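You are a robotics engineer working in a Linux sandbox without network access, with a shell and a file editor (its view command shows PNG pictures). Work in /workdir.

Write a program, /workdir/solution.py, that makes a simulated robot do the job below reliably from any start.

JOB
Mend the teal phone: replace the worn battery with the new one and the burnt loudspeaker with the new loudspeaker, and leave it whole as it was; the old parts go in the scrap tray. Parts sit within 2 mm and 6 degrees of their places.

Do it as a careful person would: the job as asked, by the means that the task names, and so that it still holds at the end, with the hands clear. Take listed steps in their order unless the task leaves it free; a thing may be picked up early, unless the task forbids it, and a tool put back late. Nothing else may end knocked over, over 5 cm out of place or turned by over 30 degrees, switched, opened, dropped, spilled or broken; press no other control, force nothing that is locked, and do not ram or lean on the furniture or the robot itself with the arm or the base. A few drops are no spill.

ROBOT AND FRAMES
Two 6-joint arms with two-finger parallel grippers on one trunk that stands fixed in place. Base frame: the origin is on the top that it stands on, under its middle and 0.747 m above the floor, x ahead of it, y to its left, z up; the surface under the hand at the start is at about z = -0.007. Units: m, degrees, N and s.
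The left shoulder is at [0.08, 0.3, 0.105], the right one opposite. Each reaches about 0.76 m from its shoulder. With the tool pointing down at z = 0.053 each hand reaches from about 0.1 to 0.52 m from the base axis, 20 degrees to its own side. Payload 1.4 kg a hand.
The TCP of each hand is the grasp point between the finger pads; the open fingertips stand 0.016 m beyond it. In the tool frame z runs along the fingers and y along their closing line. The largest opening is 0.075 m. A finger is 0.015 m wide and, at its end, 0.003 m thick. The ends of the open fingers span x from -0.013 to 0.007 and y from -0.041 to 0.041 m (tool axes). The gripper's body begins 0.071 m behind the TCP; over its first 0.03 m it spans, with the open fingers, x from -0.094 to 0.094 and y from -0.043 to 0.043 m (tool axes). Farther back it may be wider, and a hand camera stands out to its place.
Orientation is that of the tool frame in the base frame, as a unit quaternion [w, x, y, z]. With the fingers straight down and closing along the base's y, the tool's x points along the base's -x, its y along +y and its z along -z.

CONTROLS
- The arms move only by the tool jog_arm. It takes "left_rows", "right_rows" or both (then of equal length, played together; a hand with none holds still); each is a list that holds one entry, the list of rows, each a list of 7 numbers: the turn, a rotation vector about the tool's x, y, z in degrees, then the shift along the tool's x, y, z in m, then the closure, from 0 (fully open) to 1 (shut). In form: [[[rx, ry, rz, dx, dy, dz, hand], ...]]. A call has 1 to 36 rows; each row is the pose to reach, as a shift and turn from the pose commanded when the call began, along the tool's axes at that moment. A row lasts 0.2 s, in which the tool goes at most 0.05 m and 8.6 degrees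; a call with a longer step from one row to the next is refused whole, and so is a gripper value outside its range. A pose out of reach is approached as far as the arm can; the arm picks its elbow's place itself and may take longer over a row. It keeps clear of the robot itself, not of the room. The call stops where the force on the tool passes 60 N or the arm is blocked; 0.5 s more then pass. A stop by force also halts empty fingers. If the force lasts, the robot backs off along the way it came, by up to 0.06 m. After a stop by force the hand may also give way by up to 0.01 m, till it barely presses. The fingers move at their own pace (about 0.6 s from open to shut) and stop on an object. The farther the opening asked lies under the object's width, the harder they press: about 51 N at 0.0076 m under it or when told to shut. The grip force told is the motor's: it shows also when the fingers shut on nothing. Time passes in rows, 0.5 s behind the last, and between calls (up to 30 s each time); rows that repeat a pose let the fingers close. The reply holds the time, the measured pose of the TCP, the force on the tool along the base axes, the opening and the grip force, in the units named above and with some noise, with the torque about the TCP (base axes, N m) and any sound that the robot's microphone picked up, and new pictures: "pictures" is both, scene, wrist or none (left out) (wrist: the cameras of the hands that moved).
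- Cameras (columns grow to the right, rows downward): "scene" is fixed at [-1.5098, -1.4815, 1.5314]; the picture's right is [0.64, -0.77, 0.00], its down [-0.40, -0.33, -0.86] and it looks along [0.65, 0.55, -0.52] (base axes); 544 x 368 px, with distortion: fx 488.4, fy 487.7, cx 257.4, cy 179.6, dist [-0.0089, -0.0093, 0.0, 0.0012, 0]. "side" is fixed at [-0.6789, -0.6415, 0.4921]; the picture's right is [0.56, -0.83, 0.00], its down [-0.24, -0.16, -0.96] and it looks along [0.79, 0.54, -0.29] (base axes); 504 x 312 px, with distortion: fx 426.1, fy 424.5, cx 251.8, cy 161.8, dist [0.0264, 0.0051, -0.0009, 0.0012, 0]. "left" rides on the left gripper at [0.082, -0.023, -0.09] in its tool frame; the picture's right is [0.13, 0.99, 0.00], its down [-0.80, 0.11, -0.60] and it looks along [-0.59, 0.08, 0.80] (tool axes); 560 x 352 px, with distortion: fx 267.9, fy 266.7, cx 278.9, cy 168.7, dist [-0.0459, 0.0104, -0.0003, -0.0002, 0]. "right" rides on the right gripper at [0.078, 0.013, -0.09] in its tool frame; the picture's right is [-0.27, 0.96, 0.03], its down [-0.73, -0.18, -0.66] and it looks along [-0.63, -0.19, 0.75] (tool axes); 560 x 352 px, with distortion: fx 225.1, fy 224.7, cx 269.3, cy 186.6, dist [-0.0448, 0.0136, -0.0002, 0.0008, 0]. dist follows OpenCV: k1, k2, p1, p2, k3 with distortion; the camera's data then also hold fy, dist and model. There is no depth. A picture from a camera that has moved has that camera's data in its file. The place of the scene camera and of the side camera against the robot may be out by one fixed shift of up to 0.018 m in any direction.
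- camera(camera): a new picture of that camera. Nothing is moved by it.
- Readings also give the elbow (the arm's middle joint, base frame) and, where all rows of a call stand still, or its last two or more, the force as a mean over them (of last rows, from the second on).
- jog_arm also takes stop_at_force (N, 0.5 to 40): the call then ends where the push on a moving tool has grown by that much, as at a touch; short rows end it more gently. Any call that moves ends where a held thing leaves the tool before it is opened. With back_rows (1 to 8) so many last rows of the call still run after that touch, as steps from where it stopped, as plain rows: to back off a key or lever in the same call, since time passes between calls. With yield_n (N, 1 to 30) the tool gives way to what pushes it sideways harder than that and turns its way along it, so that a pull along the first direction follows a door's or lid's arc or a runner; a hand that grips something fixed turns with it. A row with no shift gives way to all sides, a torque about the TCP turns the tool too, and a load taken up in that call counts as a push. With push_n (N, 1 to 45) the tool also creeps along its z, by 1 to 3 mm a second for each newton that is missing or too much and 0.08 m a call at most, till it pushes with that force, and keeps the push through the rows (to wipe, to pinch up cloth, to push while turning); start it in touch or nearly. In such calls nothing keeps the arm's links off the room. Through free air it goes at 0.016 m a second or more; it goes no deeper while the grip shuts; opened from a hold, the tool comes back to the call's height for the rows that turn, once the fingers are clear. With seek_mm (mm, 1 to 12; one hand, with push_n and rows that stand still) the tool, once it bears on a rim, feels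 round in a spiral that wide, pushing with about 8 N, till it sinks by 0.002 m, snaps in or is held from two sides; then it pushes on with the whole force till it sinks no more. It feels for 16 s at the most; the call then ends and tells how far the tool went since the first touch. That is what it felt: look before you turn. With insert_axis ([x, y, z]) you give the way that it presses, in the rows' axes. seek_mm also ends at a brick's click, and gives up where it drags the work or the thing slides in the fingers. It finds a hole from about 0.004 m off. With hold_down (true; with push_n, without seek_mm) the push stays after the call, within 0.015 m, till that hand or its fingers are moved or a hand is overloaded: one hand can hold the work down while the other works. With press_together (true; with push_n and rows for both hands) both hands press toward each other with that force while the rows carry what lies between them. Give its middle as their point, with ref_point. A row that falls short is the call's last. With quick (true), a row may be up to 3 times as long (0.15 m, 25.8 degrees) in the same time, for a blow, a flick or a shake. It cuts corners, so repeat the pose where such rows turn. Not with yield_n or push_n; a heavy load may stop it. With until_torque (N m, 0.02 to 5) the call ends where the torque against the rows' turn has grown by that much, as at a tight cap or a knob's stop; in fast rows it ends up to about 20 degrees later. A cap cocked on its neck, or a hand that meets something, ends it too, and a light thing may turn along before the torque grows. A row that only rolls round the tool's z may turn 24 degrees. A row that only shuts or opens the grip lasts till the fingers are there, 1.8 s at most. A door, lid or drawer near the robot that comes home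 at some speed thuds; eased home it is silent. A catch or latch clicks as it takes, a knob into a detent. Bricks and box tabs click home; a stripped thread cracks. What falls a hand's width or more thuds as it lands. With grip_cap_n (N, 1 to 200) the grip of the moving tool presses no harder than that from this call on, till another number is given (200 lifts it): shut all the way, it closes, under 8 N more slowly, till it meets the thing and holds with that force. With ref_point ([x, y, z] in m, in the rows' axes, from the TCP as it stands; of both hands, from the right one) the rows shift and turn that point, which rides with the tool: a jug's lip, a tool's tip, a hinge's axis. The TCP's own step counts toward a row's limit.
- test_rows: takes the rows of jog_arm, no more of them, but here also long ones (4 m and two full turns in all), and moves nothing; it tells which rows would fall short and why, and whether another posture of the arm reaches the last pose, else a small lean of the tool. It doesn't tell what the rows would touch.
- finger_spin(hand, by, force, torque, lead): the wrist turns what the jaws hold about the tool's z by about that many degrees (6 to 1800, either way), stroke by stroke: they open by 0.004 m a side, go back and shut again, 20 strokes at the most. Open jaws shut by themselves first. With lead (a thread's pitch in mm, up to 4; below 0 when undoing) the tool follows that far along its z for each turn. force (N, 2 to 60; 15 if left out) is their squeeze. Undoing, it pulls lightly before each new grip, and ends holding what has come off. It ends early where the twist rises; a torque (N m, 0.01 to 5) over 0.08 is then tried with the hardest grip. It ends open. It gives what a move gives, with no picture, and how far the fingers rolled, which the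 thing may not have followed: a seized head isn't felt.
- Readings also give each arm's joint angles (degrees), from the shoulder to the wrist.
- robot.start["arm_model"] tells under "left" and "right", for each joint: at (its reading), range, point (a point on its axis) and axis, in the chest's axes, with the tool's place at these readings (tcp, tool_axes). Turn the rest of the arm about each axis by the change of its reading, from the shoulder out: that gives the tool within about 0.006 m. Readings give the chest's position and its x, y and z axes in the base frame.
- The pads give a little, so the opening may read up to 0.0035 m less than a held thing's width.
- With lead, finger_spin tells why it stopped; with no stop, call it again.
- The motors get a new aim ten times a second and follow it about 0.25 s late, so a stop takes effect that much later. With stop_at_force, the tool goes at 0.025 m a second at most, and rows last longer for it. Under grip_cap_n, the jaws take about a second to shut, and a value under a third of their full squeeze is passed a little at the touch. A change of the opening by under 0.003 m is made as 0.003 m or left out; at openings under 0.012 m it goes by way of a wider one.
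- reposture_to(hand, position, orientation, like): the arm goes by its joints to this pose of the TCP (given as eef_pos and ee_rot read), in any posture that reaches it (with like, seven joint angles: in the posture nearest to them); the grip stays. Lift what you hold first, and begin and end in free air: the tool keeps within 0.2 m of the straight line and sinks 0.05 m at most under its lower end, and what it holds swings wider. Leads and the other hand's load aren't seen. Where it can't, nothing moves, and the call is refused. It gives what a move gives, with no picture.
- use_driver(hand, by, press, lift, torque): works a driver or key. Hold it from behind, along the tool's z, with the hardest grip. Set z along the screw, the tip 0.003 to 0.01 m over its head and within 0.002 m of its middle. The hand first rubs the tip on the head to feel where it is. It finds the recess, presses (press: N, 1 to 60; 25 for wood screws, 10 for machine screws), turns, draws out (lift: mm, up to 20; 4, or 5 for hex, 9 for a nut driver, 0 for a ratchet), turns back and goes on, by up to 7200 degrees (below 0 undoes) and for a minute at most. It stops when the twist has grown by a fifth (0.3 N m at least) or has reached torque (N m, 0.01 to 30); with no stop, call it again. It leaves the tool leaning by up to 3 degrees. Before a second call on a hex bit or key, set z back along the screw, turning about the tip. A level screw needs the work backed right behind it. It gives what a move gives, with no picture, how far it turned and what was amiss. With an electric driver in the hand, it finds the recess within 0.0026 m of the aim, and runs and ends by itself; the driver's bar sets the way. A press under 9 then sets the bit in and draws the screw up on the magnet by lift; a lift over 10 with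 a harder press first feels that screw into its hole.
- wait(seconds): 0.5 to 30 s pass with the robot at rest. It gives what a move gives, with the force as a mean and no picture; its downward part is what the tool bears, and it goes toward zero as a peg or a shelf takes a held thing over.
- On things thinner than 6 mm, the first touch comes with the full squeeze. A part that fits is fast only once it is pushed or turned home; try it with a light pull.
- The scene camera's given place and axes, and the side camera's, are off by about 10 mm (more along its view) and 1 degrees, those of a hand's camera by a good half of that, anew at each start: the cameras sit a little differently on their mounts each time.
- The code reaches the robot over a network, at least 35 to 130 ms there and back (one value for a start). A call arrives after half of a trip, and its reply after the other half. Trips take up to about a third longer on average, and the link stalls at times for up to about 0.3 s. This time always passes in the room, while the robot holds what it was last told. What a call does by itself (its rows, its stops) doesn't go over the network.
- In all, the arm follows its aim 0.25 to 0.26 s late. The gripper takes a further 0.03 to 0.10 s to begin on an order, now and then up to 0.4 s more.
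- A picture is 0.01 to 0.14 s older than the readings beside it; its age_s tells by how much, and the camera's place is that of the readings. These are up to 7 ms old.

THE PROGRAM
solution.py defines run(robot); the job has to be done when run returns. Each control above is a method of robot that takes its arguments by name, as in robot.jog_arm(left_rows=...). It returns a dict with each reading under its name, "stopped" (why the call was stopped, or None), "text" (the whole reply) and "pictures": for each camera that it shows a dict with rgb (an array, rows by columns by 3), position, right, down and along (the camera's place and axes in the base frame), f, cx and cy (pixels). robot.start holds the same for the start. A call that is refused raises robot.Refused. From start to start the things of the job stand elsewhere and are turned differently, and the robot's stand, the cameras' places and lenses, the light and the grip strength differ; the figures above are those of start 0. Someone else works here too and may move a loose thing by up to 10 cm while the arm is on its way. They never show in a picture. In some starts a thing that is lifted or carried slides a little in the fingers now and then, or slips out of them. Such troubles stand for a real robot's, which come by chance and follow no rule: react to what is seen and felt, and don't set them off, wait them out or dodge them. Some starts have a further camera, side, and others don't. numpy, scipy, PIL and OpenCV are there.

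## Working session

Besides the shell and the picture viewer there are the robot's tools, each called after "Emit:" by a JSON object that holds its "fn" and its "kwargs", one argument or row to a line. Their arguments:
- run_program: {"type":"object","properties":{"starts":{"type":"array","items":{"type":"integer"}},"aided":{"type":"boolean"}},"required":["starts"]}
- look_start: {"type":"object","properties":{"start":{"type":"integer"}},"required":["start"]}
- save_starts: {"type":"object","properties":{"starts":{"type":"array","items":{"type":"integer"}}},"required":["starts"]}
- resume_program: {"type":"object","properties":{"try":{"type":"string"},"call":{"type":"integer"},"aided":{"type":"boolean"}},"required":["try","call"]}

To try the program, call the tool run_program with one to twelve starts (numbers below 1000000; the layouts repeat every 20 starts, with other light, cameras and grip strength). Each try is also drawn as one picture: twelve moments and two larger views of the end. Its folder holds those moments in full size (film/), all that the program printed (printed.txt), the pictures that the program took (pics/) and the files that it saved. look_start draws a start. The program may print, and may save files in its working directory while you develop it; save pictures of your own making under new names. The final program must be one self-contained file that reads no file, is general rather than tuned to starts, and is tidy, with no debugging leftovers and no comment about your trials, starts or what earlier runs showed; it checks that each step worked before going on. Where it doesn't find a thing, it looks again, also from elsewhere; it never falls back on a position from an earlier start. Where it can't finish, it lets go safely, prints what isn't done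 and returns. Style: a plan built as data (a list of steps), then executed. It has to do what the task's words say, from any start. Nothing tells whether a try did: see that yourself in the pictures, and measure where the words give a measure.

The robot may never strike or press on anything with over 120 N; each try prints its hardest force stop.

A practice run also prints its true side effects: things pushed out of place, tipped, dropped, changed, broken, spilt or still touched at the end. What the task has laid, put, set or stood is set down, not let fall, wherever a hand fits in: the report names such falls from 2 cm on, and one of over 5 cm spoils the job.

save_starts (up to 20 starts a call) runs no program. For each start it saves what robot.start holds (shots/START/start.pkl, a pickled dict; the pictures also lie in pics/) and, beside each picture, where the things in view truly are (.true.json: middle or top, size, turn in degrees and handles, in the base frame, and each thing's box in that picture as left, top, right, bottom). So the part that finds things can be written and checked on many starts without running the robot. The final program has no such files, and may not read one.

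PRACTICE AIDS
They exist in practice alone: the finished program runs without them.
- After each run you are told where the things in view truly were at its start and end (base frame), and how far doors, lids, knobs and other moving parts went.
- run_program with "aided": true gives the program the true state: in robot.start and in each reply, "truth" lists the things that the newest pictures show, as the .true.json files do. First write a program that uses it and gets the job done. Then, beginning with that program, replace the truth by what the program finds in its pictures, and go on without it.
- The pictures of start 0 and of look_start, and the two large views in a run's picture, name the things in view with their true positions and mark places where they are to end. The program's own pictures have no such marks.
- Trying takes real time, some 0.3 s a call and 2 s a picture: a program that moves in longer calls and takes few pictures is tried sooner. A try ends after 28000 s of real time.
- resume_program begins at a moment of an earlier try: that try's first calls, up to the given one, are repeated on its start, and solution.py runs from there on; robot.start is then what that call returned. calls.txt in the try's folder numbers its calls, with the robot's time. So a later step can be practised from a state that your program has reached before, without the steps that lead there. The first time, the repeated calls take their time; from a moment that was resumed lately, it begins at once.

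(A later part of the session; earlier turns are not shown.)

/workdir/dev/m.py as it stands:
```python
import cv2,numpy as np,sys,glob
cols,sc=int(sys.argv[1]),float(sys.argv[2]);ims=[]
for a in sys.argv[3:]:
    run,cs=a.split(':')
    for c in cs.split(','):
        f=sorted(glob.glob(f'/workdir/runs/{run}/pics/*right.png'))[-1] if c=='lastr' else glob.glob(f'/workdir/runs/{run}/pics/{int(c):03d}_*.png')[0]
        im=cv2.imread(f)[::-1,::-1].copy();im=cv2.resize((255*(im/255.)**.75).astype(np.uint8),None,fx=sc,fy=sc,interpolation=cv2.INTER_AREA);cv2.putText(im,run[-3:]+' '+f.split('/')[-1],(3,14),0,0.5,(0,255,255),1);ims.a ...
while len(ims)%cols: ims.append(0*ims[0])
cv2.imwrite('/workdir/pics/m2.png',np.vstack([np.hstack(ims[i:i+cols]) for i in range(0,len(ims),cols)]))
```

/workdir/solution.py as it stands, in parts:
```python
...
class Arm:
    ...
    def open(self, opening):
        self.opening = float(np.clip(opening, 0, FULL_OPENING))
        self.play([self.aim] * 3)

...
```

Emit:
{"fn": "run_program", "kwargs": {
  "starts": [218,300,301,302,303,304,305,306,307,308,309,310]
}}

```text
start 218: the program ran to its end; ended at 689 s after 430 calls; force stops 0; side effects: none; picture: runs/062_start218/film.png
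truly, at the start (base frame, m): phone frame middle [0.339, 0.04, 0.024], turned -85.0 degrees; battery middle [0.321, 0.209, 0.005], turned -33.0 degrees; loudspeaker middle [0.361, 0.154, 0.005], turned -52.0 degrees; back shell middle [0.339, 0.04, 0.027], turned -85.0 degrees; scrap top [0.37, -0.237, -0.006], turned -68.0 degrees; scrap tray middle [0.37, -0.237, 0.002], turned -68.0 degrees; parts rest middle [0.338, 0.184, -0.004], turned -45.0 degrees; leaflet middle [0.547, 0.176, 0.12], turned -84.0 degrees; air duster can middle [0.63, -0.418, 0.085], turned -104.0 degrees; shell carton middle [0.531, 0.563, 0.072], turned -130.0 degrees; shell carton middle [0.537, 0.565, 0.039], turned -125.0 degrees; shell carton middle [0.542, 0.567, 0.007], turned -132.0 degrees
truly, at the end (base frame, m): phone frame middle [0.339, 0.04, 0.024], turned -85.0 degrees; battery middle [0.332, 0.04, 0.026], turned -85.0 degrees; back shell middle [0.339, 0.04, 0.027], turned -85.0 degrees; worn battery middle [0.361, -0.213, -0.004], turned -63.0 degrees; burnt loudspeaker middle [0.386, -0.272, -0.004], turned 148.0 degrees; scrap top [0.37, -0.237, -0.006], turned -68.0 degrees; scrap tray middle [0.37, -0.237, 0.002], turned -68.0 degrees; parts rest middle [0.338, 0.184, -0.004], turned -45.0 degrees; shell carton middle [0.531, 0.563, 0.072], turned -130.0 degrees; shell carton middle [0.537, 0.565, 0.039], turned -125.0 degrees; shell carton middle [0.542, 0.567, 0.007], turned -132.0 degrees; leaflet middle [0.547, 0.176, 0.12], turned -84.0 degrees; air duster can middle [0.63, -0.418, 0.085], turned -104.0 degrees
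The phone is mended.

start 300: the program ran to its end; ended at 719 s after 470 calls; force stops 0; side effects: none; picture: runs/062_start300/film.png
truly, at the start (base frame, m): phone frame middle [0.35, 0.038, 0.026], turned -100.0 degrees; battery middle [0.287, 0.245, 0.007], turned 127.0 degrees; loudspeaker middle [0.309, 0.18, 0.007], turned 87.0 degrees; back shell middle [0.35, 0.038, 0.029], turned -100.0 degrees; scrap top [0.313, -0.282, -0.003], turned -97.0 degrees; scrap tray middle [0.313, -0.282, 0.006], turned -97.0 degrees; parts rest middle [0.295, 0.216, -0.001], turned -71.0 degrees; air duster can middle [0.584, -0.496, 0.083], turned -68.0 degrees; leaflet middle [0.602, -0.088, 0.116], turned -100.0 degrees; shell carton middle [0.723, 0.417, 0.077], turned -111.0 degrees; shell carton middle [0.728, 0.421, 0.044], turned -106.0 degrees; shell carton middle [0.732, 0.424, 0.01], turned -113.0 degrees
truly, at the end (base frame, m): phone frame middle [0.35, 0.038, 0.026], turned -100.0 degrees; battery middle [0.343, 0.04, 0.029], turned -101.0 degrees; back shell middle [0.35, 0.038, 0.029], turned -101.0 degrees; worn battery middle [0.315, -0.256, -0.001], turned -92.0 degrees; burnt loudspeaker middle [0.307, -0.318, -0.001], turned 148.0 degrees; scrap top [0.313, -0.282, -0.003], turned -97.0 degrees; scrap tray middle [0.313, -0.282, 0.006], turned -97.0 degrees; parts rest middle [0.295, 0.215, -0.001], turned -71.0 degrees; air duster can middle [0.584, -0.496, 0.083], turned -68.0 degrees
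The phone is mended.

start 301: the program ran to its end; ended at 800 s after 473 calls; force stops 0; side effects: none; picture: runs/062_start301/film.png
truly, at the start (base frame, m): phone frame middle [0.359, -0.029, 0.033], turned -87.0 degrees; battery middle [0.454, 0.221, 0.013], turned -79.0 degrees; loudspeaker middle [0.461, 0.158, 0.013], turned -87.0 degrees; back shell middle [0.359, -0.029, 0.036], turned -87.0 degrees; scrap top [0.387, -0.347, 0.002], turned -80.0 degrees; scrap tray middle [0.387, -0.347, 0.01], turned -80.0 degrees; parts rest middle [0.455, 0.193, 0.005], turned -82.0 degrees; leaflet middle [0.584, -0.111, 0.125], turned -90.0 degrees; shell carton middle [0.574, 0.495, 0.081], turned -86.0 degrees; shell carton middle [0.577, 0.5, 0.048], turned -81.0 degrees; shell carton middle [0.579, 0.505, 0.015], turned -88.0 degrees; air duster can middle [0.653, -0.549, 0.085], turned -44.0 degrees
truly, at the end (base frame, m): phone frame middle [0.359, -0.029, 0.033], turned -87.0 degrees; back shell middle [0.359, -0.029, 0.036], turned -87.0 degrees; worn battery middle [0.38, -0.32, 0.004], turned -63.0 degrees; burnt loudspeaker middle [0.389, -0.382, 0.004], turned 117.0 degrees; scrap top [0.387, -0.347, 0.002], turned -80.0 degrees; scrap tray middle [0.387, -0.347, 0.01], turned -80.0 degrees; parts rest middle [0.455, 0.193, 0.005], turned -82.0 degrees; shell carton middle [0.574, 0.495, 0.081], turned -86.0 degrees; shell carton middle [0.577, 0.5, 0.048], turned -81.0 degrees; shell carton middle [0.579, 0.505, 0.015], turned -88.0 degrees
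The phone is mended.

start 302: the program ran to its end; ended at 682 s after 435 calls; force stops 0; side effects: none; picture: runs/062_start302/film.png
truly, at the start (base frame, m): phone frame middle [0.337, 0.072, 0.025], turned -77.0 degrees; battery middle [0.295, 0.229, 0.007], turned -76.0 degrees; loudspeaker middle [0.298, 0.168, 0.007], turned -78.0 degrees; back shell middle [0.337, 0.072, 0.029], turned -77.0 degrees; scrap top [0.414, -0.232, -0.005], turned -60.0 degrees; leaflet middle [0.515, 0.185, 0.131], turned -78.0 degrees; scrap tray middle [0.414, -0.232, 0.003], turned -60.0 degrees; parts rest middle [0.296, 0.204, -0.002], turned -77.0 degrees; air duster can middle [0.725, -0.353, 0.088], turned -66.0 degrees; shell carton middle [0.47, 0.598, 0.073], turned -104.0 degrees; shell carton middle [0.474, 0.601, 0.04], turned -99.0 degrees; shell carton middle [0.478, 0.605, 0.008], turned -106.0 degrees
truly, at the end (base frame, m): phone frame middle [0.337, 0.072, 0.025], turned -77.0 degrees; battery middle [0.33, 0.071, 0.028], turned -78.0 degrees; back shell middle [0.337, 0.072, 0.029], turned -78.0 degrees; worn battery middle [0.399, -0.21, -0.002], turned -90.0 degrees; burnt loudspeaker middle [0.433, -0.262, -0.002], turned 151.0 degrees; scrap top [0.414, -0.232, -0.005], turned -60.0 degrees; parts rest middle [0.296, 0.204, -0.002], turned -77.0 degrees; scrap tray middle [0.414, -0.232, 0.003], turned -60.0 degrees; shell carton middle [0.47, 0.598, 0.073], turned -104.0 degrees; shell carton middle [0.474, 0.601, 0.04], turned -99.0 degrees; shell carton middle [0.478, 0.605, 0.008], turned -106.0 degrees; leaflet middle [0.515, 0.185, 0.131], turned -78.0 degrees
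Setback: the upper cover isn't where it was
The phone is mended.

start 303: the program ran to its end; ended at 666 s after 432 calls; force stops 0; side effects: none; picture: runs/062_start303/film.png
truly, at the start (base frame, m): phone frame middle [0.269, 0.062, 0.025], turned -98.0 degrees; battery middle [0.188, 0.252, 0.007], turned -91.0 degrees; loudspeaker middle [0.209, 0.196, 0.007], turned -67.0 degrees; back shell middle [0.269, 0.062, 0.028], turned -98.0 degrees; scrap top [0.258, -0.229, -0.004], turned -95.0 degrees; scrap tray middle [0.258, -0.229, 0.005], turned -95.0 degrees; air duster can middle [0.536, -0.464, 0.077], turned -148.0 degrees; parts rest middle [0.194, 0.229, -0.002], turned -65.0 degrees; leaflet middle [0.527, 0.066, 0.118], turned -103.0 degrees; shell carton middle [0.598, 0.526, 0.083], turned -109.0 degrees; shell carton middle [0.603, 0.53, 0.047], turned -104.0 degrees; shell carton middle [0.607, 0.533, 0.01], turned -111.0 degrees; wire spool middle [0.469, -0.713, 0.008], turned 82.0 degrees
truly, at the end (base frame, m): phone frame middle [0.269, 0.062, 0.025], turned -98.0 degrees; battery middle [0.262, 0.063, 0.028], turned -98.0 degrees; loudspeaker middle [0.216, 0.058, 0.028], turned -98.0 degrees; back shell middle [0.269, 0.062, 0.028], turned -98.0 degrees; worn battery middle [0.266, -0.204, -0.002], turned -60.0 degrees; burnt loudspeaker middle [0.26, -0.267, -0.002], turned -120.0 degrees; scrap top [0.258, -0.229, -0.004], turned -95.0 degrees; scrap tray middle [0.258, -0.229, 0.005], turned -95.0 degrees; parts rest middle [0.194, 0.229, -0.002], turned -65.0 degrees; air duster can middle [0.536, -0.464, 0.077], turned -148.0 degrees; shell carton middle [0.598, 0.526, 0.083], turned -109.0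 degrees
The phone is mended.

start 304: the program ran to its end; ended at 841 s after 544 calls; force stops 0; side effects: none; picture: runs/062_start304/film.png
truly, at the start (base frame, m): 
truly, at the end (base frame, m): phone frame middle [0.294, 0.107, 0.029], turned -82.0 degrees; battery middle [0.288, 0.106, 0.032], turned -82.0 degrees; back shell middle [0.294, 0.107, 0.032], turned -82.0 degrees; worn battery middle [0.36, -0.157, 0.003], turned -61.0 degrees; burnt loudspeaker middle [0.37, -0.219, 0.003], turned -151.0 degrees; scrap top [0.363, -0.181, 0.001], turned -82.0 degrees; parts rest middle [0.223, 0.27, 0.003], turned -71.0 degrees; scrap tray middle [0.363, -0.181, 0.01], turned -82.0 degrees; shell carton middle [0.459, 0.623, 0.08], turned -50.0 degrees; shell carton middle [0.458, 0.628, 0.047], turned -45.0 degrees; shell carton middle [0.457, 0.634, 0.014], turned -52.0 degrees; leaflet middle [0.523, 0.235, 0.138], turned -71.0 degrees; air duster can middle [0.609, -0.354, 0.08], turned -115.0 degrees
Setback: the fingers missed the new battery
The phone is mended.

start 305: the program ran to its end; ended at 714 s after 447 calls; force stops 0; side effects: none; picture: runs/062_start305/film.png
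truly, at the start (base frame, m): phone frame middle [0.345, 0.073, 0.025], turned -91.0 degrees; battery middle [0.342, 0.241, 0.005], turned -137.0 degrees; loudspeaker middle [0.303, 0.191, 0.005], turned -124.0 degrees; back shell middle [0.345, 0.073, 0.028], turned -91.0 degrees; scrap top [0.36, -0.248, -0.005], turned -94.0 degrees; scrap tray middle [0.36, -0.248, 0.003], turned -94.0 degrees; parts rest middle [0.325, 0.22, -0.003], turned -124.0 degrees; air duster can middle [0.613, -0.421, 0.078], turned -75.0 degrees; leaflet middle [0.598, 0.115, 0.116], turned -88.0 degrees; shell carton middle [0.605, 0.575, 0.082], turned -133.0 degrees; shell carton middle [0.611, 0.576, 0.045], turned -128.0 degrees; shell carton middle [0.616, 0.578, 0.009], turned -135.0 degrees
truly, at the end (base frame, m): phone frame middle [0.345, 0.073, 0.025], turned -91.0 degrees; battery middle [0.338, 0.073, 0.028], turned -91.0 degrees; back shell middle [0.345, 0.073, 0.028], turned -91.0 degrees; worn battery middle [0.361, -0.222, -0.003], turned -60.0 degrees; burnt loudspeaker middle [0.355, -0.284, -0.003], turned -180.0 degrees; scrap top [0.361, -0.248, -0.005], turned -94.0 degrees; scrap tray middle [0.361, -0.248, 0.003], turned -94.0 degrees; parts rest middle [0.325, 0.22, -0.003], turned -124.0 degrees; air duster can middle [0.613, -0.421, 0.078], turned -75.0 degrees
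The phone is mended.

start 306: the program ran to its end; ended at 772 s after 484 calls; force stops 0; side effects: none; picture: runs/062_start306/film.png
truly, at the start (base frame, m): phone frame middle [0.266, -0.076, 0.028], turned -98.0 degrees; battery middle [0.343, 0.081, 0.009], turned 80.0 degrees; loudspeaker middle [0.329, 0.016, 0.009], turned 70.0 degrees; back shell middle [0.266, -0.076, 0.031], turned -98.0 degrees; scrap top [0.231, -0.387, -0.001], turned -87.0 degrees; shell carton middle [0.587, 0.381, 0.083], turned -119.0 degrees; shell carton middle [0.592, 0.384, 0.048], turned -114.0 degrees; scrap tray middle [0.231, -0.387, 0.007], turned -87.0 degrees; shell carton middle [0.597, 0.387, 0.013], turned -121.0 degrees; parts rest middle [0.34, 0.053, 0.001], turned -103.0 degrees; leaflet middle [0.516, 0.006, 0.134], turned -98.0 degrees; air duster can middle [0.511, -0.671, 0.087], turned -138.0 degrees
truly, at the end (base frame, m): phone frame middle [0.266, -0.076, 0.028], turned -98.0 degrees; battery middle [0.26, -0.075, 0.031], turned -98.0 degrees; loudspeaker middle [0.214, -0.081, 0.031], turned -98.0 degrees; large board cover middle [0.308, -0.081, 0.031], turned -98.0 degrees; narrow bottom cover middle [0.215, -0.069, 0.031], turned -98.0 degrees; back shell middle [0.266, -0.076, 0.031], turned -98.0 degrees; worn battery middle [0.232, -0.41, 0.001], turned -88.0 degrees; burnt loudspeaker middle [0.23, -0.348, 0.001], turned -149.0 degrees; scrap top [0.231, -0.391, -0.001], turned -87.0 degrees; scrap tray middle [0.231, -0.391, 0.007], turned -87.0 degrees; parts rest middle [0.34, 0.052, 0.001], turned -103.0 degrees; shell carton middle [0.587, 0.381, 0.083], turned -119.0 degrees; shell carton middle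 [0.592, 0.384, 0.048], turned -114.0 degrees; shell carton middle [0.597, 0.387, 0.013], turned -121.0 degrees; air duster can middle [0.511, -0.671, 0.087], turned -138.0 degrees
Setback: the upper cover isn't where it was
The phone is mended.

start 307: the program ran to its end; ended at 681 s after 442 calls; force stops 0; side effects: none; picture: runs/062_start307/film.png
truly, at the start (base frame, m): phone frame middle [0.354, 0.109, 0.032], turned -81.0 degrees; battery middle [0.269, 0.351, 0.014], turned 121.0 degrees; loudspeaker middle [0.279, 0.289, 0.014], turned 79.0 degrees; back shell middle [0.354, 0.109, 0.035], turned -81.0 degrees; scrap top [0.411, -0.192, 0.004], turned -85.0 degrees; scrap tray middle [0.411, -0.192, 0.012], turned -85.0 degrees; parts rest middle [0.271, 0.322, 0.006], turned -75.0 degrees; leaflet middle [0.62, 0.208, 0.142], turned -83.0 degrees; shell carton middle [0.523, 0.623, 0.09], turned -93.0 degrees; air duster can middle [0.755, -0.331, 0.084], turned -87.0 degrees; shell carton middle [0.526, 0.628, 0.054], turned -88.0 degrees; shell carton middle [0.529, 0.633, 0.018], turned -95.0 degrees
truly, at the end (base frame, m): phone frame middle [0.354, 0.109, 0.032], turned -81.0 degrees; battery middle [0.347, 0.108, 0.034], turned -81.0 degrees; back shell middle [0.354, 0.109, 0.035], turned -81.0 degrees; worn battery middle [0.408, -0.168, 0.006], turned -63.0 degrees; burnt loudspeaker middle [0.413, -0.231, 0.006], turned 177.0 degrees; scrap top [0.411, -0.192, 0.004], turned -85.0 degrees; parts rest middle [0.271, 0.322, 0.006], turned -75.0 degrees; scrap tray middle [0.411, -0.192, 0.012], turned -85.0 degrees; shell carton middle [0.523, 0.623, 0.09], turned -93.0 degrees; shell carton middle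 [0.526, 0.628, 0.054], turned -88.0 degrees; shell carton middle [0.529, 0.633, 0.018], turned -95.0 degrees
The phone is mended.

start 308: the program ran to its end; ended at 706 s after 448 calls; force stops 0; side effects: none; picture: runs/062_start308/film.png
truly, at the start (base frame, m): battery middle [0.206, 0.385, 0.007], turned -49.0 degrees; loudspeaker middle [0.259, 0.343, 0.007], turned -50.0 degrees; back shell middle [0.264, 0.128, 0.03], turned -79.0 degrees; scrap top [0.342, -0.162, -0.004], turned -79.0 degrees; scrap tray middle [0.342, -0.162, 0.005], turned -79.0 degrees; parts rest middle [0.23, 0.369, -0.002], turned -45.0 degrees; air duster can middle [0.641, -0.308, 0.085], turned -104.0 degrees; leaflet middle [0.511, 0.059, 0.126], turned -87.0 degrees; shell carton middle [0.442, 0.653, 0.08], turned -45.0 degrees; shell carton middle [0.441, 0.659, 0.045], turned -40.0 degrees; shell carton middle [0.439, 0.665, 0.01], turned -47.0 degrees; wire spool middle [0.664, -0.559, 0.006], turned -129.0 degrees
truly, at the end (base frame, m): phone frame middle [0.264, 0.128, 0.026], turned -79.0 degrees; battery middle [0.257, 0.126, 0.029], turned -79.0 degrees; back shell middle [0.264, 0.128, 0.03], turned -79.0 degrees; worn battery middle [0.338, -0.137, -0.002], turned -61.0 degrees; burnt loudspeaker middle [0.351, -0.2, -0.002], turned -150.0 degrees; scrap top [0.342, -0.162, -0.004], turned -79.0 degrees; parts rest middle [0.23, 0.369, -0.002], turned -45.0 degrees; scrap tray middle [0.342, -0.162, 0.005], turned -79.0 degrees; shell carton middle [0.442, 0.653, 0.08], turned -45.0 degrees; shell carton middle [0.441, 0.659, 0.045], turned -40.0 degrees; shell carton middle [0.439, 0.665, 0.01], turned -47.0 degrees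; air duster can middle [0.641, -0.308, 0.085], turned -104.0 degrees
The phone is mended.

start 309: the program ran to its end; ended at 762 s after 469 calls; force stops 0; side effects: none; picture: runs/062_start309/film.png
truly, at the start (base frame, m): phone frame middle [0.267, -0.133, 0.024], turned -104.0 degrees; battery middle [0.277, 0.048, 0.005], turned -140.0 degrees; loudspeaker middle [0.227, 0.014, 0.005], turned -143.0 degrees; back shell middle [0.267, -0.133, 0.027], turned -104.0 degrees; scrap top [0.204, -0.437, -0.006], turned -111.0 degrees; scrap tray middle [0.204, -0.437, 0.003], turned -111.0 degrees; shell carton middle [0.627, 0.238, 0.073], turned -155.0 degrees; shell carton middle [0.633, 0.238, 0.04], turned -150.0 degrees; shell carton middle [0.638, 0.237, 0.007], turned -157.0 degrees; leaflet middle [0.503, -0.095, 0.113], turned -112.0 degrees; parts rest middle [0.257, 0.035, -0.003], turned -138.0 degrees
truly, at the end (base frame, m): phone frame middle [0.267, -0.133, 0.024], turned -104.0 degrees; battery middle [0.26, -0.132, 0.026], turned -104.0 degrees; back shell middle [0.267, -0.133, 0.027], turned -104.0 degrees; worn battery middle [0.194, -0.455, -0.003], turned -121.0 degrees; burnt loudspeaker middle [0.216, -0.397, -0.003], turned -151.0 degrees; scrap top [0.204, -0.437, -0.006], turned -111.0 degrees; scrap tray middle [0.204, -0.437, 0.003], turned -111.0 degrees; parts rest middle [0.258, 0.035, -0.003], turned -138.0 degrees; shell carton middle [0.627, 0.238, 0.073], turned -155.0 degrees; shell carton middle [0.633, 0.238, 0.04], turned -150.0 degrees; air duster can middle [0.425, -0.76, 0.079], turned -66.0 degrees; shell carton middle [0.638, 0.237, 0.007], turned -157.0 degrees
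The phone is mended.

start 310: the simulator could not run this start; take another
```

Emit:
{"fn": "run_program", "kwargs": {
  "starts": [311,312,313,314,315,316,317,318,319,330,320]
}}

```text
start 311: the program ran to its end; ended at 731 s after 480 calls; force stops 0; side effects: none; picture: runs/063_start311/film.png
truly, at the start (base frame, m): phone frame middle [0.316, 0.067, 0.024], turned -99.0 degrees; battery middle [0.338, 0.347, 0.005], turned -129.0 degrees; loudspeaker middle [0.323, 0.287, 0.005], turned 77.0 degrees; back shell middle [0.316, 0.067, 0.027], turned -99.0 degrees; scrap top [0.295, -0.242, -0.005], turned -92.0 degrees; parts rest middle [0.329, 0.322, -0.003], turned -104.0 degrees; scrap tray middle [0.295, -0.242, 0.004], turned -92.0 degrees; leaflet middle [0.546, 0.137, 0.125], turned -98.0 degrees; air duster can middle [0.549, -0.435, 0.075], turned -118.0 degrees; shell carton middle [0.629, 0.463, 0.081], turned -96.0 degrees; shell carton middle [0.632, 0.467, 0.045], turned -91.0 degrees; shell carton middle [0.636, 0.472, 0.009], turned -98.0 degrees; wire spool middle [0.506, -0.71, 0.006], turned -99.0 degrees
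truly, at the end (base frame, m): phone frame middle [0.316, 0.067, 0.024], turned -99.0 degrees; battery middle [0.31, 0.068, 0.026], turned -99.0 degrees; back shell middle [0.317, 0.067, 0.028], turned -99.0 degrees; worn battery middle [0.299, -0.214, -0.003], turned -59.0 degrees; burnt loudspeaker middle [0.296, -0.28, -0.003], turned -179.0 degrees; scrap top [0.295, -0.242, -0.005], turned -92.0 degrees; scrap tray middle [0.295, -0.242, 0.004], turned -92.0 degrees; parts rest middle [0.329, 0.322, -0.003], turned -104.0 degrees; air duster can middle [0.549, -0.435, 0.075], turned -118.0 degrees
Setback: the shell isn't where it was
The phone is mended.

start 312: the program ran to its end; ended at 709 s after 459 calls; force stops 0; side effects: none; picture: runs/063_start312/film.png
truly, at the start (base frame, m): phone frame middle [0.334, 0.112, 0.027], turned -75.0 degrees; battery middle [0.274, 0.35, 0.009], turned -88.0 degrees; loudspeaker middle [0.279, 0.293, 0.009], turned 105.0 degrees; back shell middle [0.334, 0.112, 0.03], turned -75.0 degrees; scrap top [0.444, -0.164, -0.001], turned -90.0 degrees; leaflet middle [0.547, 0.186, 0.125], turned -69.0 degrees; scrap tray middle [0.444, -0.164, 0.008], turned -90.0 degrees; parts rest middle [0.278, 0.328, 0.001], turned -83.0 degrees; air duster can middle [0.766, -0.266, 0.087], turned -128.0 degrees; shell carton middle [0.481, 0.656, 0.078], turned -61.0 degrees
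truly, at the end (base frame, m): phone frame middle [0.334, 0.112, 0.027], turned -75.0 degrees; battery middle [0.328, 0.111, 0.03], turned -75.0 degrees; back shell middle [0.334, 0.112, 0.03], turned -75.0 degrees; worn battery middle [0.447, -0.187, 0.001], turned -91.0 degrees; burnt loudspeaker middle [0.447, -0.123, 0.001], turned -151.0 degrees; scrap top [0.444, -0.164, -0.001], turned -90.0 degrees; parts rest middle [0.278, 0.328, 0.001], turned -83.0 degrees; scrap tray middle [0.444, -0.164, 0.008], turned -90.0 degrees; shell carton middle [0.481, 0.656, 0.078], turned -61.0 degrees; shell carton middle [0.481, 0.662, 0.045], turned -56.0 degrees; shell carton middle [0.481, 0.668, 0.012], turned -63.0 degrees; leaflet middle [0.547, 0.186, 0.125], turned -69.0 degrees
The phone is mended.

start 313: the program ran to its end; ended at 735 s after 469 calls; force stops 0; side effects: none; picture: runs/063_start313/film.png
truly, at the start (base frame, m): phone frame middle [0.343, -0.093, 0.028], turned -94.0 degrees; battery middle [0.333, 0.131, 0.011], turned -74.0 degrees; loudspeaker middle [0.338, 0.073, 0.011], turned 106.0 degrees; back shell middle [0.343, -0.093, 0.031], turned -94.0 degrees; scrap top [0.324, -0.414, 0.0], turned -95.0 degrees; scrap tray middle [0.324, -0.414, 0.009], turned -95.0 degrees; parts rest middle [0.337, 0.108, 0.002], turned -79.0 degrees; shell carton middle [0.631, 0.373, 0.083], turned -75.0 degrees; shell carton middle [0.633, 0.379, 0.048], turned -70.0 degrees; shell carton middle [0.634, 0.385, 0.014], turned -77.0 degrees; leaflet middle [0.547, -0.023, 0.126], turned -95.0 degrees; air duster can middle [0.586, -0.589, 0.082], turned -44.0 degrees
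truly, at the end (base frame, m): phone frame middle [0.343, -0.093, 0.028], turned -94.0 degrees; camera module middle [0.396, -0.082, 0.03], turned -94.0 degrees; battery middle [0.337, -0.093, 0.031], turned -95.0 degrees; loudspeaker middle [0.292, -0.101, 0.031], turned -94.0 degrees; large board cover middle [0.384, -0.097, 0.031], turned -95.0 degrees; narrow bottom cover middle [0.293, -0.09, 0.031], turned -95.0 degrees; back shell middle [0.343, -0.093, 0.031], turned -94.0 degrees; worn battery middle [0.329, -0.386, 0.002], turned -90.0 degrees; burnt loudspeaker middle [0.322, -0.45, 0.002], turned -179.0 degrees; scrap top [0.324, -0.414, 0.0], turned -95.0 degrees; scrap tray middle [0.324, -0.414, 0.009], turned -95.0 degrees; parts rest middle [0.337, 0.107, 0.002], turned -79.0 degrees; shell carton middle [0.631, 0.373, 0.083], turned -75.0 degrees; shell carton middle [0.633, 0.379, 0.048], turned -70.0 degrees
The phone is mended.

start 314: the program ran to its end; ended at 775 s after 473 calls; force stops 0; side effects: none; picture: runs/063_start314/film.png
truly, at the start (base frame, m): phone frame middle [0.291, 0.038, 0.023], turned -93.0 degrees; battery middle [0.303, 0.268, 0.006], turned 121.0 degrees; loudspeaker middle [0.341, 0.215, 0.006], turned 132.0 degrees; back shell middle [0.291, 0.038, 0.027], turned -93.0 degrees; scrap top [0.298, -0.278, -0.005], turned -86.0 degrees; parts rest middle [0.321, 0.248, -0.002], turned -55.0 degrees; scrap tray middle [0.298, -0.278, 0.003], turned -86.0 degrees; leaflet middle [0.53, 0.15, 0.122], turned -87.0 degrees; shell carton middle [0.561, 0.498, 0.074], turned -107.0 degrees; shell carton middle [0.565, 0.502, 0.041], turned -102.0 degrees; shell carton middle [0.569,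 0.506, 0.008], turned -109.0 degrees; air duster can middle [0.608, -0.508, 0.083], turned -100.0 degrees
truly, at the end (base frame, m): phone frame middle [0.291, 0.038, 0.023], turned -93.0 degrees; battery middle [0.285, 0.038, 0.026], turned -92.0 degrees; loudspeaker middle [0.24, 0.028, 0.026], turned -92.0 degrees; back shell middle [0.291, 0.038, 0.027], turned -92.0 degrees; worn battery middle [0.299, -0.252, -0.003], turned -89.0 degrees; burnt loudspeaker middle [0.299, -0.315, -0.003], turned -180.0 degrees; scrap top [0.298, -0.278, -0.005], turned -86.0 degrees; scrap tray middle [0.298, -0.278, 0.003], turned -86.0 degrees; parts rest middle [0.321, 0.248, -0.002], turned -55.0 degrees; shell carton middle [0.561, 0.498, 0.074], turned -107.0 degrees; shell carton middle [0.565, 0.502, 0.041], turned -102.0 degrees; shell carton middle [0.569, 0.506, 0.008], turned -109.0 degrees; air duster can middle [0.608, -0.508, 0.083], turned -100.0 degrees
The phone is mended.

start 315: the program ran to its end; ended at 701 s after 453 calls; force stops 0; side effects: none; picture: runs/063_start315/film.png
truly, at the start (base frame, m): phone frame middle [0.352, 0.058, 0.032], turned -84.0 degrees; battery middle [0.263, 0.319, 0.013], turned -91.0 degrees; loudspeaker middle [0.25, 0.256, 0.013], turned 108.0 degrees; back shell middle [0.352, 0.058, 0.035], turned -84.0 degrees; scrap top [0.409, -0.266, 0.002], turned -94.0 degrees; scrap tray middle [0.409, -0.266, 0.011], turned -94.0 degrees; parts rest middle [0.256, 0.292, 0.004], turned -96.0 degrees; leaflet middle [0.571, 0.107, 0.124], turned -79.0 degrees; shell carton middle [0.545, 0.541, 0.087], turned -140.0 degrees; shell carton middle [0.551, 0.542, 0.051], turned -135.0 degrees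; shell carton middle [0.556, 0.543, 0.016], turned -142.0 degrees; air duster can middle [0.741, -0.444, 0.084], turned -32.0 degrees
truly, at the end (base frame, m): phone frame middle [0.352, 0.058, 0.032], turned -84.0 degrees; battery middle [0.345, 0.058, 0.035], turned -84.0 degrees; back shell middle [0.352, 0.058, 0.035], turned -84.0 degrees; worn battery middle [0.409, -0.29, 0.004], turned -90.0 degrees; burnt loudspeaker middle [0.413, -0.227, 0.004], turned -149.0 degrees; scrap top [0.409, -0.266, 0.002], turned -94.0 degrees; parts rest middle [0.256, 0.292, 0.004], turned -96.0 degrees; scrap tray middle [0.409, -0.266, 0.011], turned -94.0 degrees; shell carton middle [0.545, 0.541, 0.087], turned -140.0 degrees; shell carton middle [0.551, 0.542, 0.051], turned -135.0 degrees; shell carton middle [0.556, 0.543, 0.016], turned -142.0 degrees
The phone is mended.

start 316: the program ran to its end; ended at 684 s after 436 calls; force stops 0; side effects: none; picture: runs/063_start316/film.png
truly, at the start (base frame, m): phone frame middle [0.304, 0.064, 0.022], turned -79.0 degrees; battery middle [0.247, 0.299, 0.004], turned 91.0 degrees; loudspeaker middle [0.242, 0.229, 0.004], turned -107.0 degrees; back shell middle [0.304, 0.064, 0.025], turned -79.0 degrees; scrap top [0.399, -0.211, -0.006], turned -98.0 degrees; scrap tray middle [0.399, -0.211, 0.002], turned -98.0 degrees; leaflet middle [0.529, 0.19, 0.126], turned -83.0 degrees; parts rest middle [0.244, 0.266, -0.004], turned -92.0 degrees; shell carton middle [0.484, 0.562, 0.073], turned -106.0 degrees; shell carton middle [0.488, 0.566, 0.04], turned -101.0 degrees; air duster can middle [0.701, -0.33, 0.086], turned -50.0 degrees; shell carton middle [0.492, 0.57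, 0.007], turned -108.0 degrees
truly, at the end (base frame, m): phone frame middle [0.304, 0.064, 0.022], turned -79.0 degrees; battery middle [0.297, 0.062, 0.025], turned -79.0 degrees; loudspeaker middle [0.257, 0.042, 0.025], turned -79.0 degrees; back shell middle [0.304, 0.064, 0.025], turned -79.0 degrees; worn battery middle [0.398, -0.235, -0.004], turned -92.0 degrees; burnt loudspeaker middle [0.406, -0.171, -0.004], turned 149.0 degrees; scrap top [0.399, -0.211, -0.006], turned -98.0 degrees; parts rest middle [0.244, 0.266, -0.004], turned -92.0 degrees; scrap tray middle [0.399, -0.211, 0.002], turned -98.0 degrees; shell carton middle [0.484, 0.562, 0.073], turned -106.0 degrees; shell carton middle [0.488, 0.566, 0.04], turned -101.0 degrees; shell carton middle [0.492, 0.57, 0.007], turned -108.0 degrees; leaflet middle [0.529, 0.19, 0.126], turned -83.0 degrees
The phone is mended.

start 317: the program ran to its end; ended at 796 s after 505 calls; force stops 0; side effects: none; picture: runs/063_start317/film.png
truly, at the start (base frame, m): phone frame middle [0.355, 0.031, 0.031], turned -76.0 degrees; battery middle [0.196, 0.123, 0.012], turned 102.0 degrees; loudspeaker middle [0.2, 0.056, 0.012], turned 86.0 degrees; back shell middle [0.355, 0.031, 0.034], turned -76.0 degrees; scrap top [0.468, -0.242, 0.0], turned -61.0 degrees; scrap tray middle [0.468, -0.242, 0.008], turned -61.0 degrees; leaflet middle [0.592, 0.158, 0.131], turned -80.0 degrees; shell carton middle [0.477, 0.536, 0.078], turned -38.0 degrees; shell carton middle [0.475, 0.541, 0.046], turned -33.0 degrees; shell carton middle [0.473, 0.546, 0.013], turned -40.0 degrees; parts rest middle [0.198, 0.092, 0.003], turned -82.0 degrees; air duster can middle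 [0.729, -0.355, 0.093], turned -83.0 degrees
truly, at the end (base frame, m): phone frame middle [0.355, 0.031, 0.031], turned -76.0 degrees; battery middle [0.349, 0.029, 0.034], turned -76.0 degrees; back shell middle [0.355, 0.031, 0.034], turned -76.0 degrees; worn battery middle [0.455, -0.221, 0.002], turned -121.0 degrees; burnt loudspeaker middle [0.488, -0.276, 0.002], turned 120.0 degrees; scrap top [0.468, -0.242, 0.0], turned -61.0 degrees; shell carton middle [0.477, 0.536, 0.078], turned -38.0 degrees; shell carton middle [0.475, 0.541, 0.046], turned -33.0 degrees; shell carton middle [0.473, 0.546, 0.013], turned -40.0 degrees; parts rest middle [0.198, 0.092, 0.003], turned -82.0 degrees; scrap tray middle [0.468, -0.242, 0.008], turned -61.0 degrees
The phone is mended.

start 318: the program ran to its end; ended at 626 s after 399 calls; force stops 0; side effects: none; picture: runs/063_start318/film.png
truly, at the start (base frame, m): phone frame middle [0.339, 0.04, 0.024], turned -85.0 degrees; battery middle [0.321, 0.209, 0.005], turned -33.0 degrees; loudspeaker middle [0.361, 0.154, 0.005], turned -52.0 degrees; back shell middle [0.339, 0.04, 0.027], turned -85.0 degrees; scrap top [0.37, -0.237, -0.006], turned -68.0 degrees; scrap tray middle [0.37, -0.237, 0.002], turned -68.0 degrees; parts rest middle [0.338, 0.184, -0.004], turned -45.0 degrees; leaflet middle [0.547, 0.176, 0.12], turned -84.0 degrees; air duster can middle [0.63, -0.418, 0.085], turned -104.0 degrees; shell carton middle [0.531, 0.563, 0.072], turned -130.0 degrees; shell carton middle [0.537, 0.565, 0.039], turned -125.0 degrees; shell carton middle [0.542, 0.567, 0.007], turned -132.0 degrees
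truly, at the end (base frame, m): phone frame middle [0.339, 0.04, 0.024], turned -85.0 degrees; battery middle [0.332, 0.04, 0.026], turned -85.0 degrees; back shell middle [0.339, 0.04, 0.027], turned -85.0 degrees; worn battery middle [0.362, -0.212, -0.004], turned -92.0 degrees; burnt loudspeaker middle [0.385, -0.272, -0.004], turned 148.0 degrees; scrap top [0.37, -0.237, -0.006], turned -68.0 degrees; scrap tray middle [0.37, -0.237, 0.002], turned -68.0 degrees; parts rest middle [0.338, 0.184, -0.004], turned -45.0 degrees; shell carton middle [0.531, 0.563, 0.072], turned -130.0 degrees; shell carton middle [0.537, 0.565, 0.039], turned -125.0 degrees; shell carton middle [0.542, 0.567, 0.007], turned -132.0 degrees; leaflet middle [0.547, 0.176, 0.12], turned -84.0 degrees; air duster can middle [0.63, -0.418, 0.085], turned -104.0 degrees
The phone is mended.

start 319: the program ran to its end; ended at 784 s after 484 calls; force stops 0; side effects: none; picture: runs/063_start319/film.png
truly, at the start (base frame, m): phone frame middle [0.35, 0.015, 0.026], turned -81.0 degrees; battery middle [0.182, 0.124, 0.007], turned -88.0 degrees; loudspeaker middle [0.199, 0.067, 0.007], turned 96.0 degrees; back shell middle [0.35, 0.015, 0.03], turned -81.0 degrees; scrap top [0.422, -0.255, -0.003], turned -83.0 degrees; scrap tray middle [0.422, -0.255, 0.005], turned -83.0 degrees; leaflet middle [0.577, 0.12, 0.122], turned -79.0 degrees; shell carton middle [0.512, 0.532, 0.084], turned -101.0 degrees; shell carton middle [0.516, 0.536, 0.047], turned -96.0 degrees; shell carton middle [0.52, 0.54, 0.011], turned -103.0 degrees; parts rest middle [0.189, 0.104, -0.001], turned -79.0 degrees; air duster can middle [0.745, -0.479, 0.078], turned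 -116.0 degrees
truly, at the end (base frame, m): phone frame middle [0.35, 0.015, 0.026], turned -81.0 degrees; battery middle [0.343, 0.013, 0.029], turned -81.0 degrees; loudspeaker middle [0.3, -0.006, 0.029], turned -80.0 degrees; back shell middle [0.35, 0.015, 0.03], turned -80.0 degrees; worn battery middle [0.431, -0.28, -0.001], turned -122.0 degrees; burnt loudspeaker middle [0.432, -0.216, -0.001], turned -121.0 degrees; scrap top [0.422, -0.255, -0.003], turned -83.0 degrees; scrap tray middle [0.422, -0.255, 0.005], turned -83.0 degrees; parts rest middle [0.189, 0.104, -0.001], turned -79.0 degrees; shell carton middle [0.512, 0.532, 0.084], turned -101.0 degrees; shell carton middle [0.516, 0.536, 0.047], turned -96.0 degrees; shell carton middle [0.52, 0.54, 0.011], turned -103.0 degrees
Setback: the new speaker slipped out of the fingers
The phone is mended.

start 330: the program ran to its end; ended at 684 s after 443 calls; force stops 0; side effects: none; picture: runs/063_start330/film.png
truly, at the start (base frame, m): phone frame middle [0.288, -0.025, 0.025], turned -88.0 degrees; battery middle [0.227, 0.139, 0.006], turned 145.0 degrees; loudspeaker middle [0.265, 0.089, 0.006], turned -50.0 degrees; back shell middle [0.288, -0.025, 0.028], turned -88.0 degrees; scrap top [0.336, -0.323, -0.005], turned -74.0 degrees; scrap tray middle [0.336, -0.323, 0.003], turned -74.0 degrees; shell carton middle [0.541, 0.481, 0.082], turned -61.0 degrees; shell carton middle [0.541, 0.486, 0.045], turned -56.0 degrees; parts rest middle [0.243, 0.116, -0.003], turned -54.0 degrees; shell carton middle [0.541, 0.492, 0.009], turned -63.0 degrees; leaflet middle [0.524, -0.031, 0.127], turned -95.0 degrees; air duster can middle [0.593, -0.508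, 0.081], turned -38.0 degrees
truly, at the end (base frame, m): phone frame middle [0.288, -0.025, 0.025], turned -88.0 degrees; battery middle [0.281, -0.025, 0.028], turned -89.0 degrees; loudspeaker middle [0.235, -0.039, 0.028], turned -88.0 degrees; large board cover middle [0.331, -0.024, 0.028], turned -89.0 degrees; narrow bottom cover middle [0.234, -0.026, 0.028], turned -88.0 degrees; back shell middle [0.288, -0.025, 0.028], turned -88.0 degrees; worn battery middle [0.344, -0.345, -0.003], turned -87.0 degrees; burnt loudspeaker middle [0.325, -0.284, -0.003], turned 153.0 degrees; scrap top [0.336, -0.323, -0.005], turned -74.0 degrees; scrap tray middle [0.336, -0.323, 0.003], turned -74.0 degrees; parts rest middle [0.243, 0.116, -0.003], turned -54.0 degrees; shell carton middle [0.541, 0.481, 0.082], turned -61.0 degrees; shell carton middle [0.541, 0.486, 0.045], turned -56.0 degrees; shell carton middle [0.541, 0.492, 0.009], turned -63.0 degrees; air duster can middle [0.593, -0.508, 0.081], turned -38.0 degrees
The phone is mended.

start 320: the program ran to its end; ended at 783 s after 486 calls; force stops 0; side effects: none; picture: runs/063_start320/film.png
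truly, at the start (base frame, m): phone frame middle [0.35, 0.038, 0.026], turned -100.0 degrees; battery middle [0.287, 0.245, 0.007], turned 127.0 degrees; loudspeaker middle [0.309, 0.18, 0.007], turned 87.0 degrees; back shell middle [0.35, 0.038, 0.029], turned -100.0 degrees; scrap top [0.313, -0.282, -0.003], turned -97.0 degrees; scrap tray middle [0.313, -0.282, 0.006], turned -97.0 degrees; parts rest middle [0.295, 0.216, -0.001], turned -71.0 degrees; air duster can middle [0.584, -0.496, 0.083], turned -68.0 degrees; leaflet middle [0.602, -0.088, 0.116], turned -100.0 degrees; shell carton middle [0.723, 0.417, 0.077], turned -111.0 degrees; shell carton middle [0.728, 0.421, 0.044], turned -106.0 degrees; shell carton middle [0.732, 0.424, 0.01], turned -113.0 degrees
truly, at the end (base frame, m): phone frame middle [0.35, 0.038, 0.026], turned -100.0 degrees; battery middle [0.343, 0.04, 0.029], turned -101.0 degrees; back shell middle [0.35, 0.038, 0.029], turned -100.0 degrees; worn battery middle [0.315, -0.256, -0.001], turned -93.0 degrees; burnt loudspeaker middle [0.308, -0.319, -0.001], turned 178.0 degrees; scrap top [0.313, -0.282, -0.003], turned -97.0 degrees; scrap tray middle [0.313, -0.282, 0.006], turned -97.0 degrees; parts rest middle [0.295, 0.216, -0.001], turned -71.0 degrees; air duster can middle [0.584, -0.496, 0.083], turned -68.0 degrees
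The phone is mended.
```

```bash
cd /workdir; cp solution.py dev/final_062.py; cat > dev/sb.py <<'E'
# for final-build runs: the pictures just before and after each recovery (marked by reposture_to)
import sys,glob
for run in sys.argv[1:]:
    C=[l.split() for l in open(f'/workdir/runs/{run}/calls.txt')];P=[f.split('/')[-1][:3] for f in sorted(glob.glob(f'/workdir/runs/{run}/pics/*.png')) if '/000_' not in f]
    n=0;last=-9
    for i,c in enumerate(C):
        n+=c[3]=='camera'
        if c[3]=='reposture_to' and i-last>2: print(run,c[0],c[1],'before',P[n-4:n],'after',P[n:n+3])
        if c[3]=='reposture_to': last=i
E
python3 dev/sb.py $(cd runs; ls -d 062* 063* | grep -v 310)
```

```text
062_start302 316 507.8 before ['342', '345', '350', '353'] after ['361', '363', '365']
062_start304 261 419.1 before ['281', '283', '290', '293'] after ['303', '306', '308']
062_start306 337 547.3 before ['362', '365', '372', '375'] after ['384', '386', '388']
063_start311 408 622.6 before ['440', '443', '448', '450'] after ['460', '462', '465']
063_start311 449 682.6 before ['490', '493', '495', '497'] after ['501', '503', '505']
063_start319 283 455.7 before ['308', '310', '313', '315'] after ['327', '329', '332']
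```

```bash
cd /workdir; L=$(ls runs/063_start311/pics/*.png | tail -1 | sed 's/.*\///;s/_.*//'); python3 dev/m.py 4 0.6 062_start302:353 062_start306:375 063_start311:450,497,501,$L 062_start304:290,293,303 063_start319:313,315,327; awk '$1>436{printf "%s:%s%.1f ",$1,substr($4,1,1),$2-p}{p=$2}' runs/063_start311/calls.txt
```

```text
437:j1.8 438:j1.8 439:j1.7 440:c0.0 441:j1.9 442:j1.8 443:c0.0 444:j1.9 445:c0.0 446:j2.6 447:c0.0 448:j4.2 449:r0.7 450:r0.8 451:c0.1 452:j2.5 453:c0.0 454:j2.4 455:c0.0 456:j2.3 457:j1.7 458:j1.8 459:j1.7 460:j1.8 461:j1.8 462:j1.7 463:c0.1 464:j2.8 465:j2.4 466:c0.0 467:j3.0 468:j2.3 469:j2.4 470:j1.1 471:j1.4 472:j2.2 473:c0.0 474:j2.5 475:c0.1 476:j1.3 477:j1.5 478:j4.2 479:j1.1 480:j1.6 
```

View /workdir/pics/m2.png

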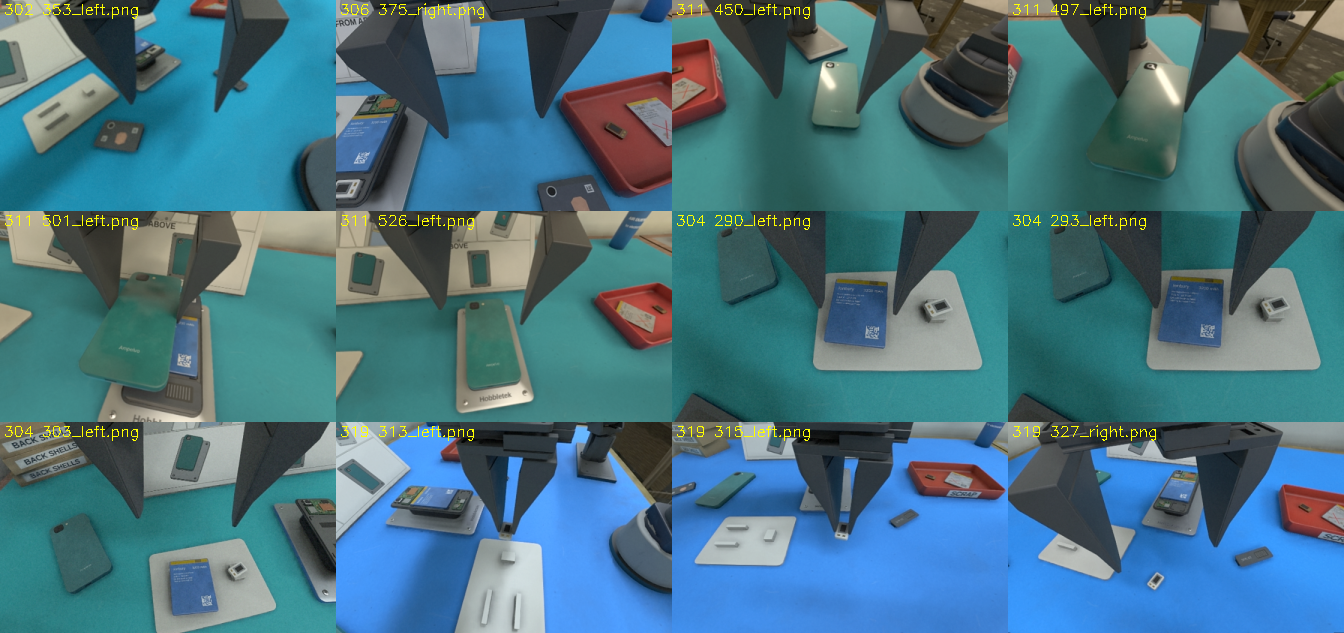

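```bash
cd /workdir; cmp solution.py runs/063_start320/solution.py && cmp solution.py runs/062_start300/solution.py && echo "identical to the tested file"; grep -nE "^(import|from) " solution.py; grep -cE "DEV|truth|pickle|[^._a-z ]open\(|= open\(|with open" solution.py; cat runs/06[23]*/printed.txt | sort | uniq -c
```

```text
identical to the tested file
6:from collections import namedtuple
7:from contextlib import suppress
8:from copy import deepcopy
9:from functools import lru_cache, partial
10:from itertools import product
12:import cv2
13:import numpy as np
14:from numpy.linalg import inv, norm
15:from scipy.spatial.transform import Rotation
0
      1 Setback: the fingers missed the new battery
      1 Setback: the new speaker slipped out of the fingers
      1 Setback: the shell isn't where it was
      2 Setback: the upper cover isn't where it was
     22 The phone is mended.
```

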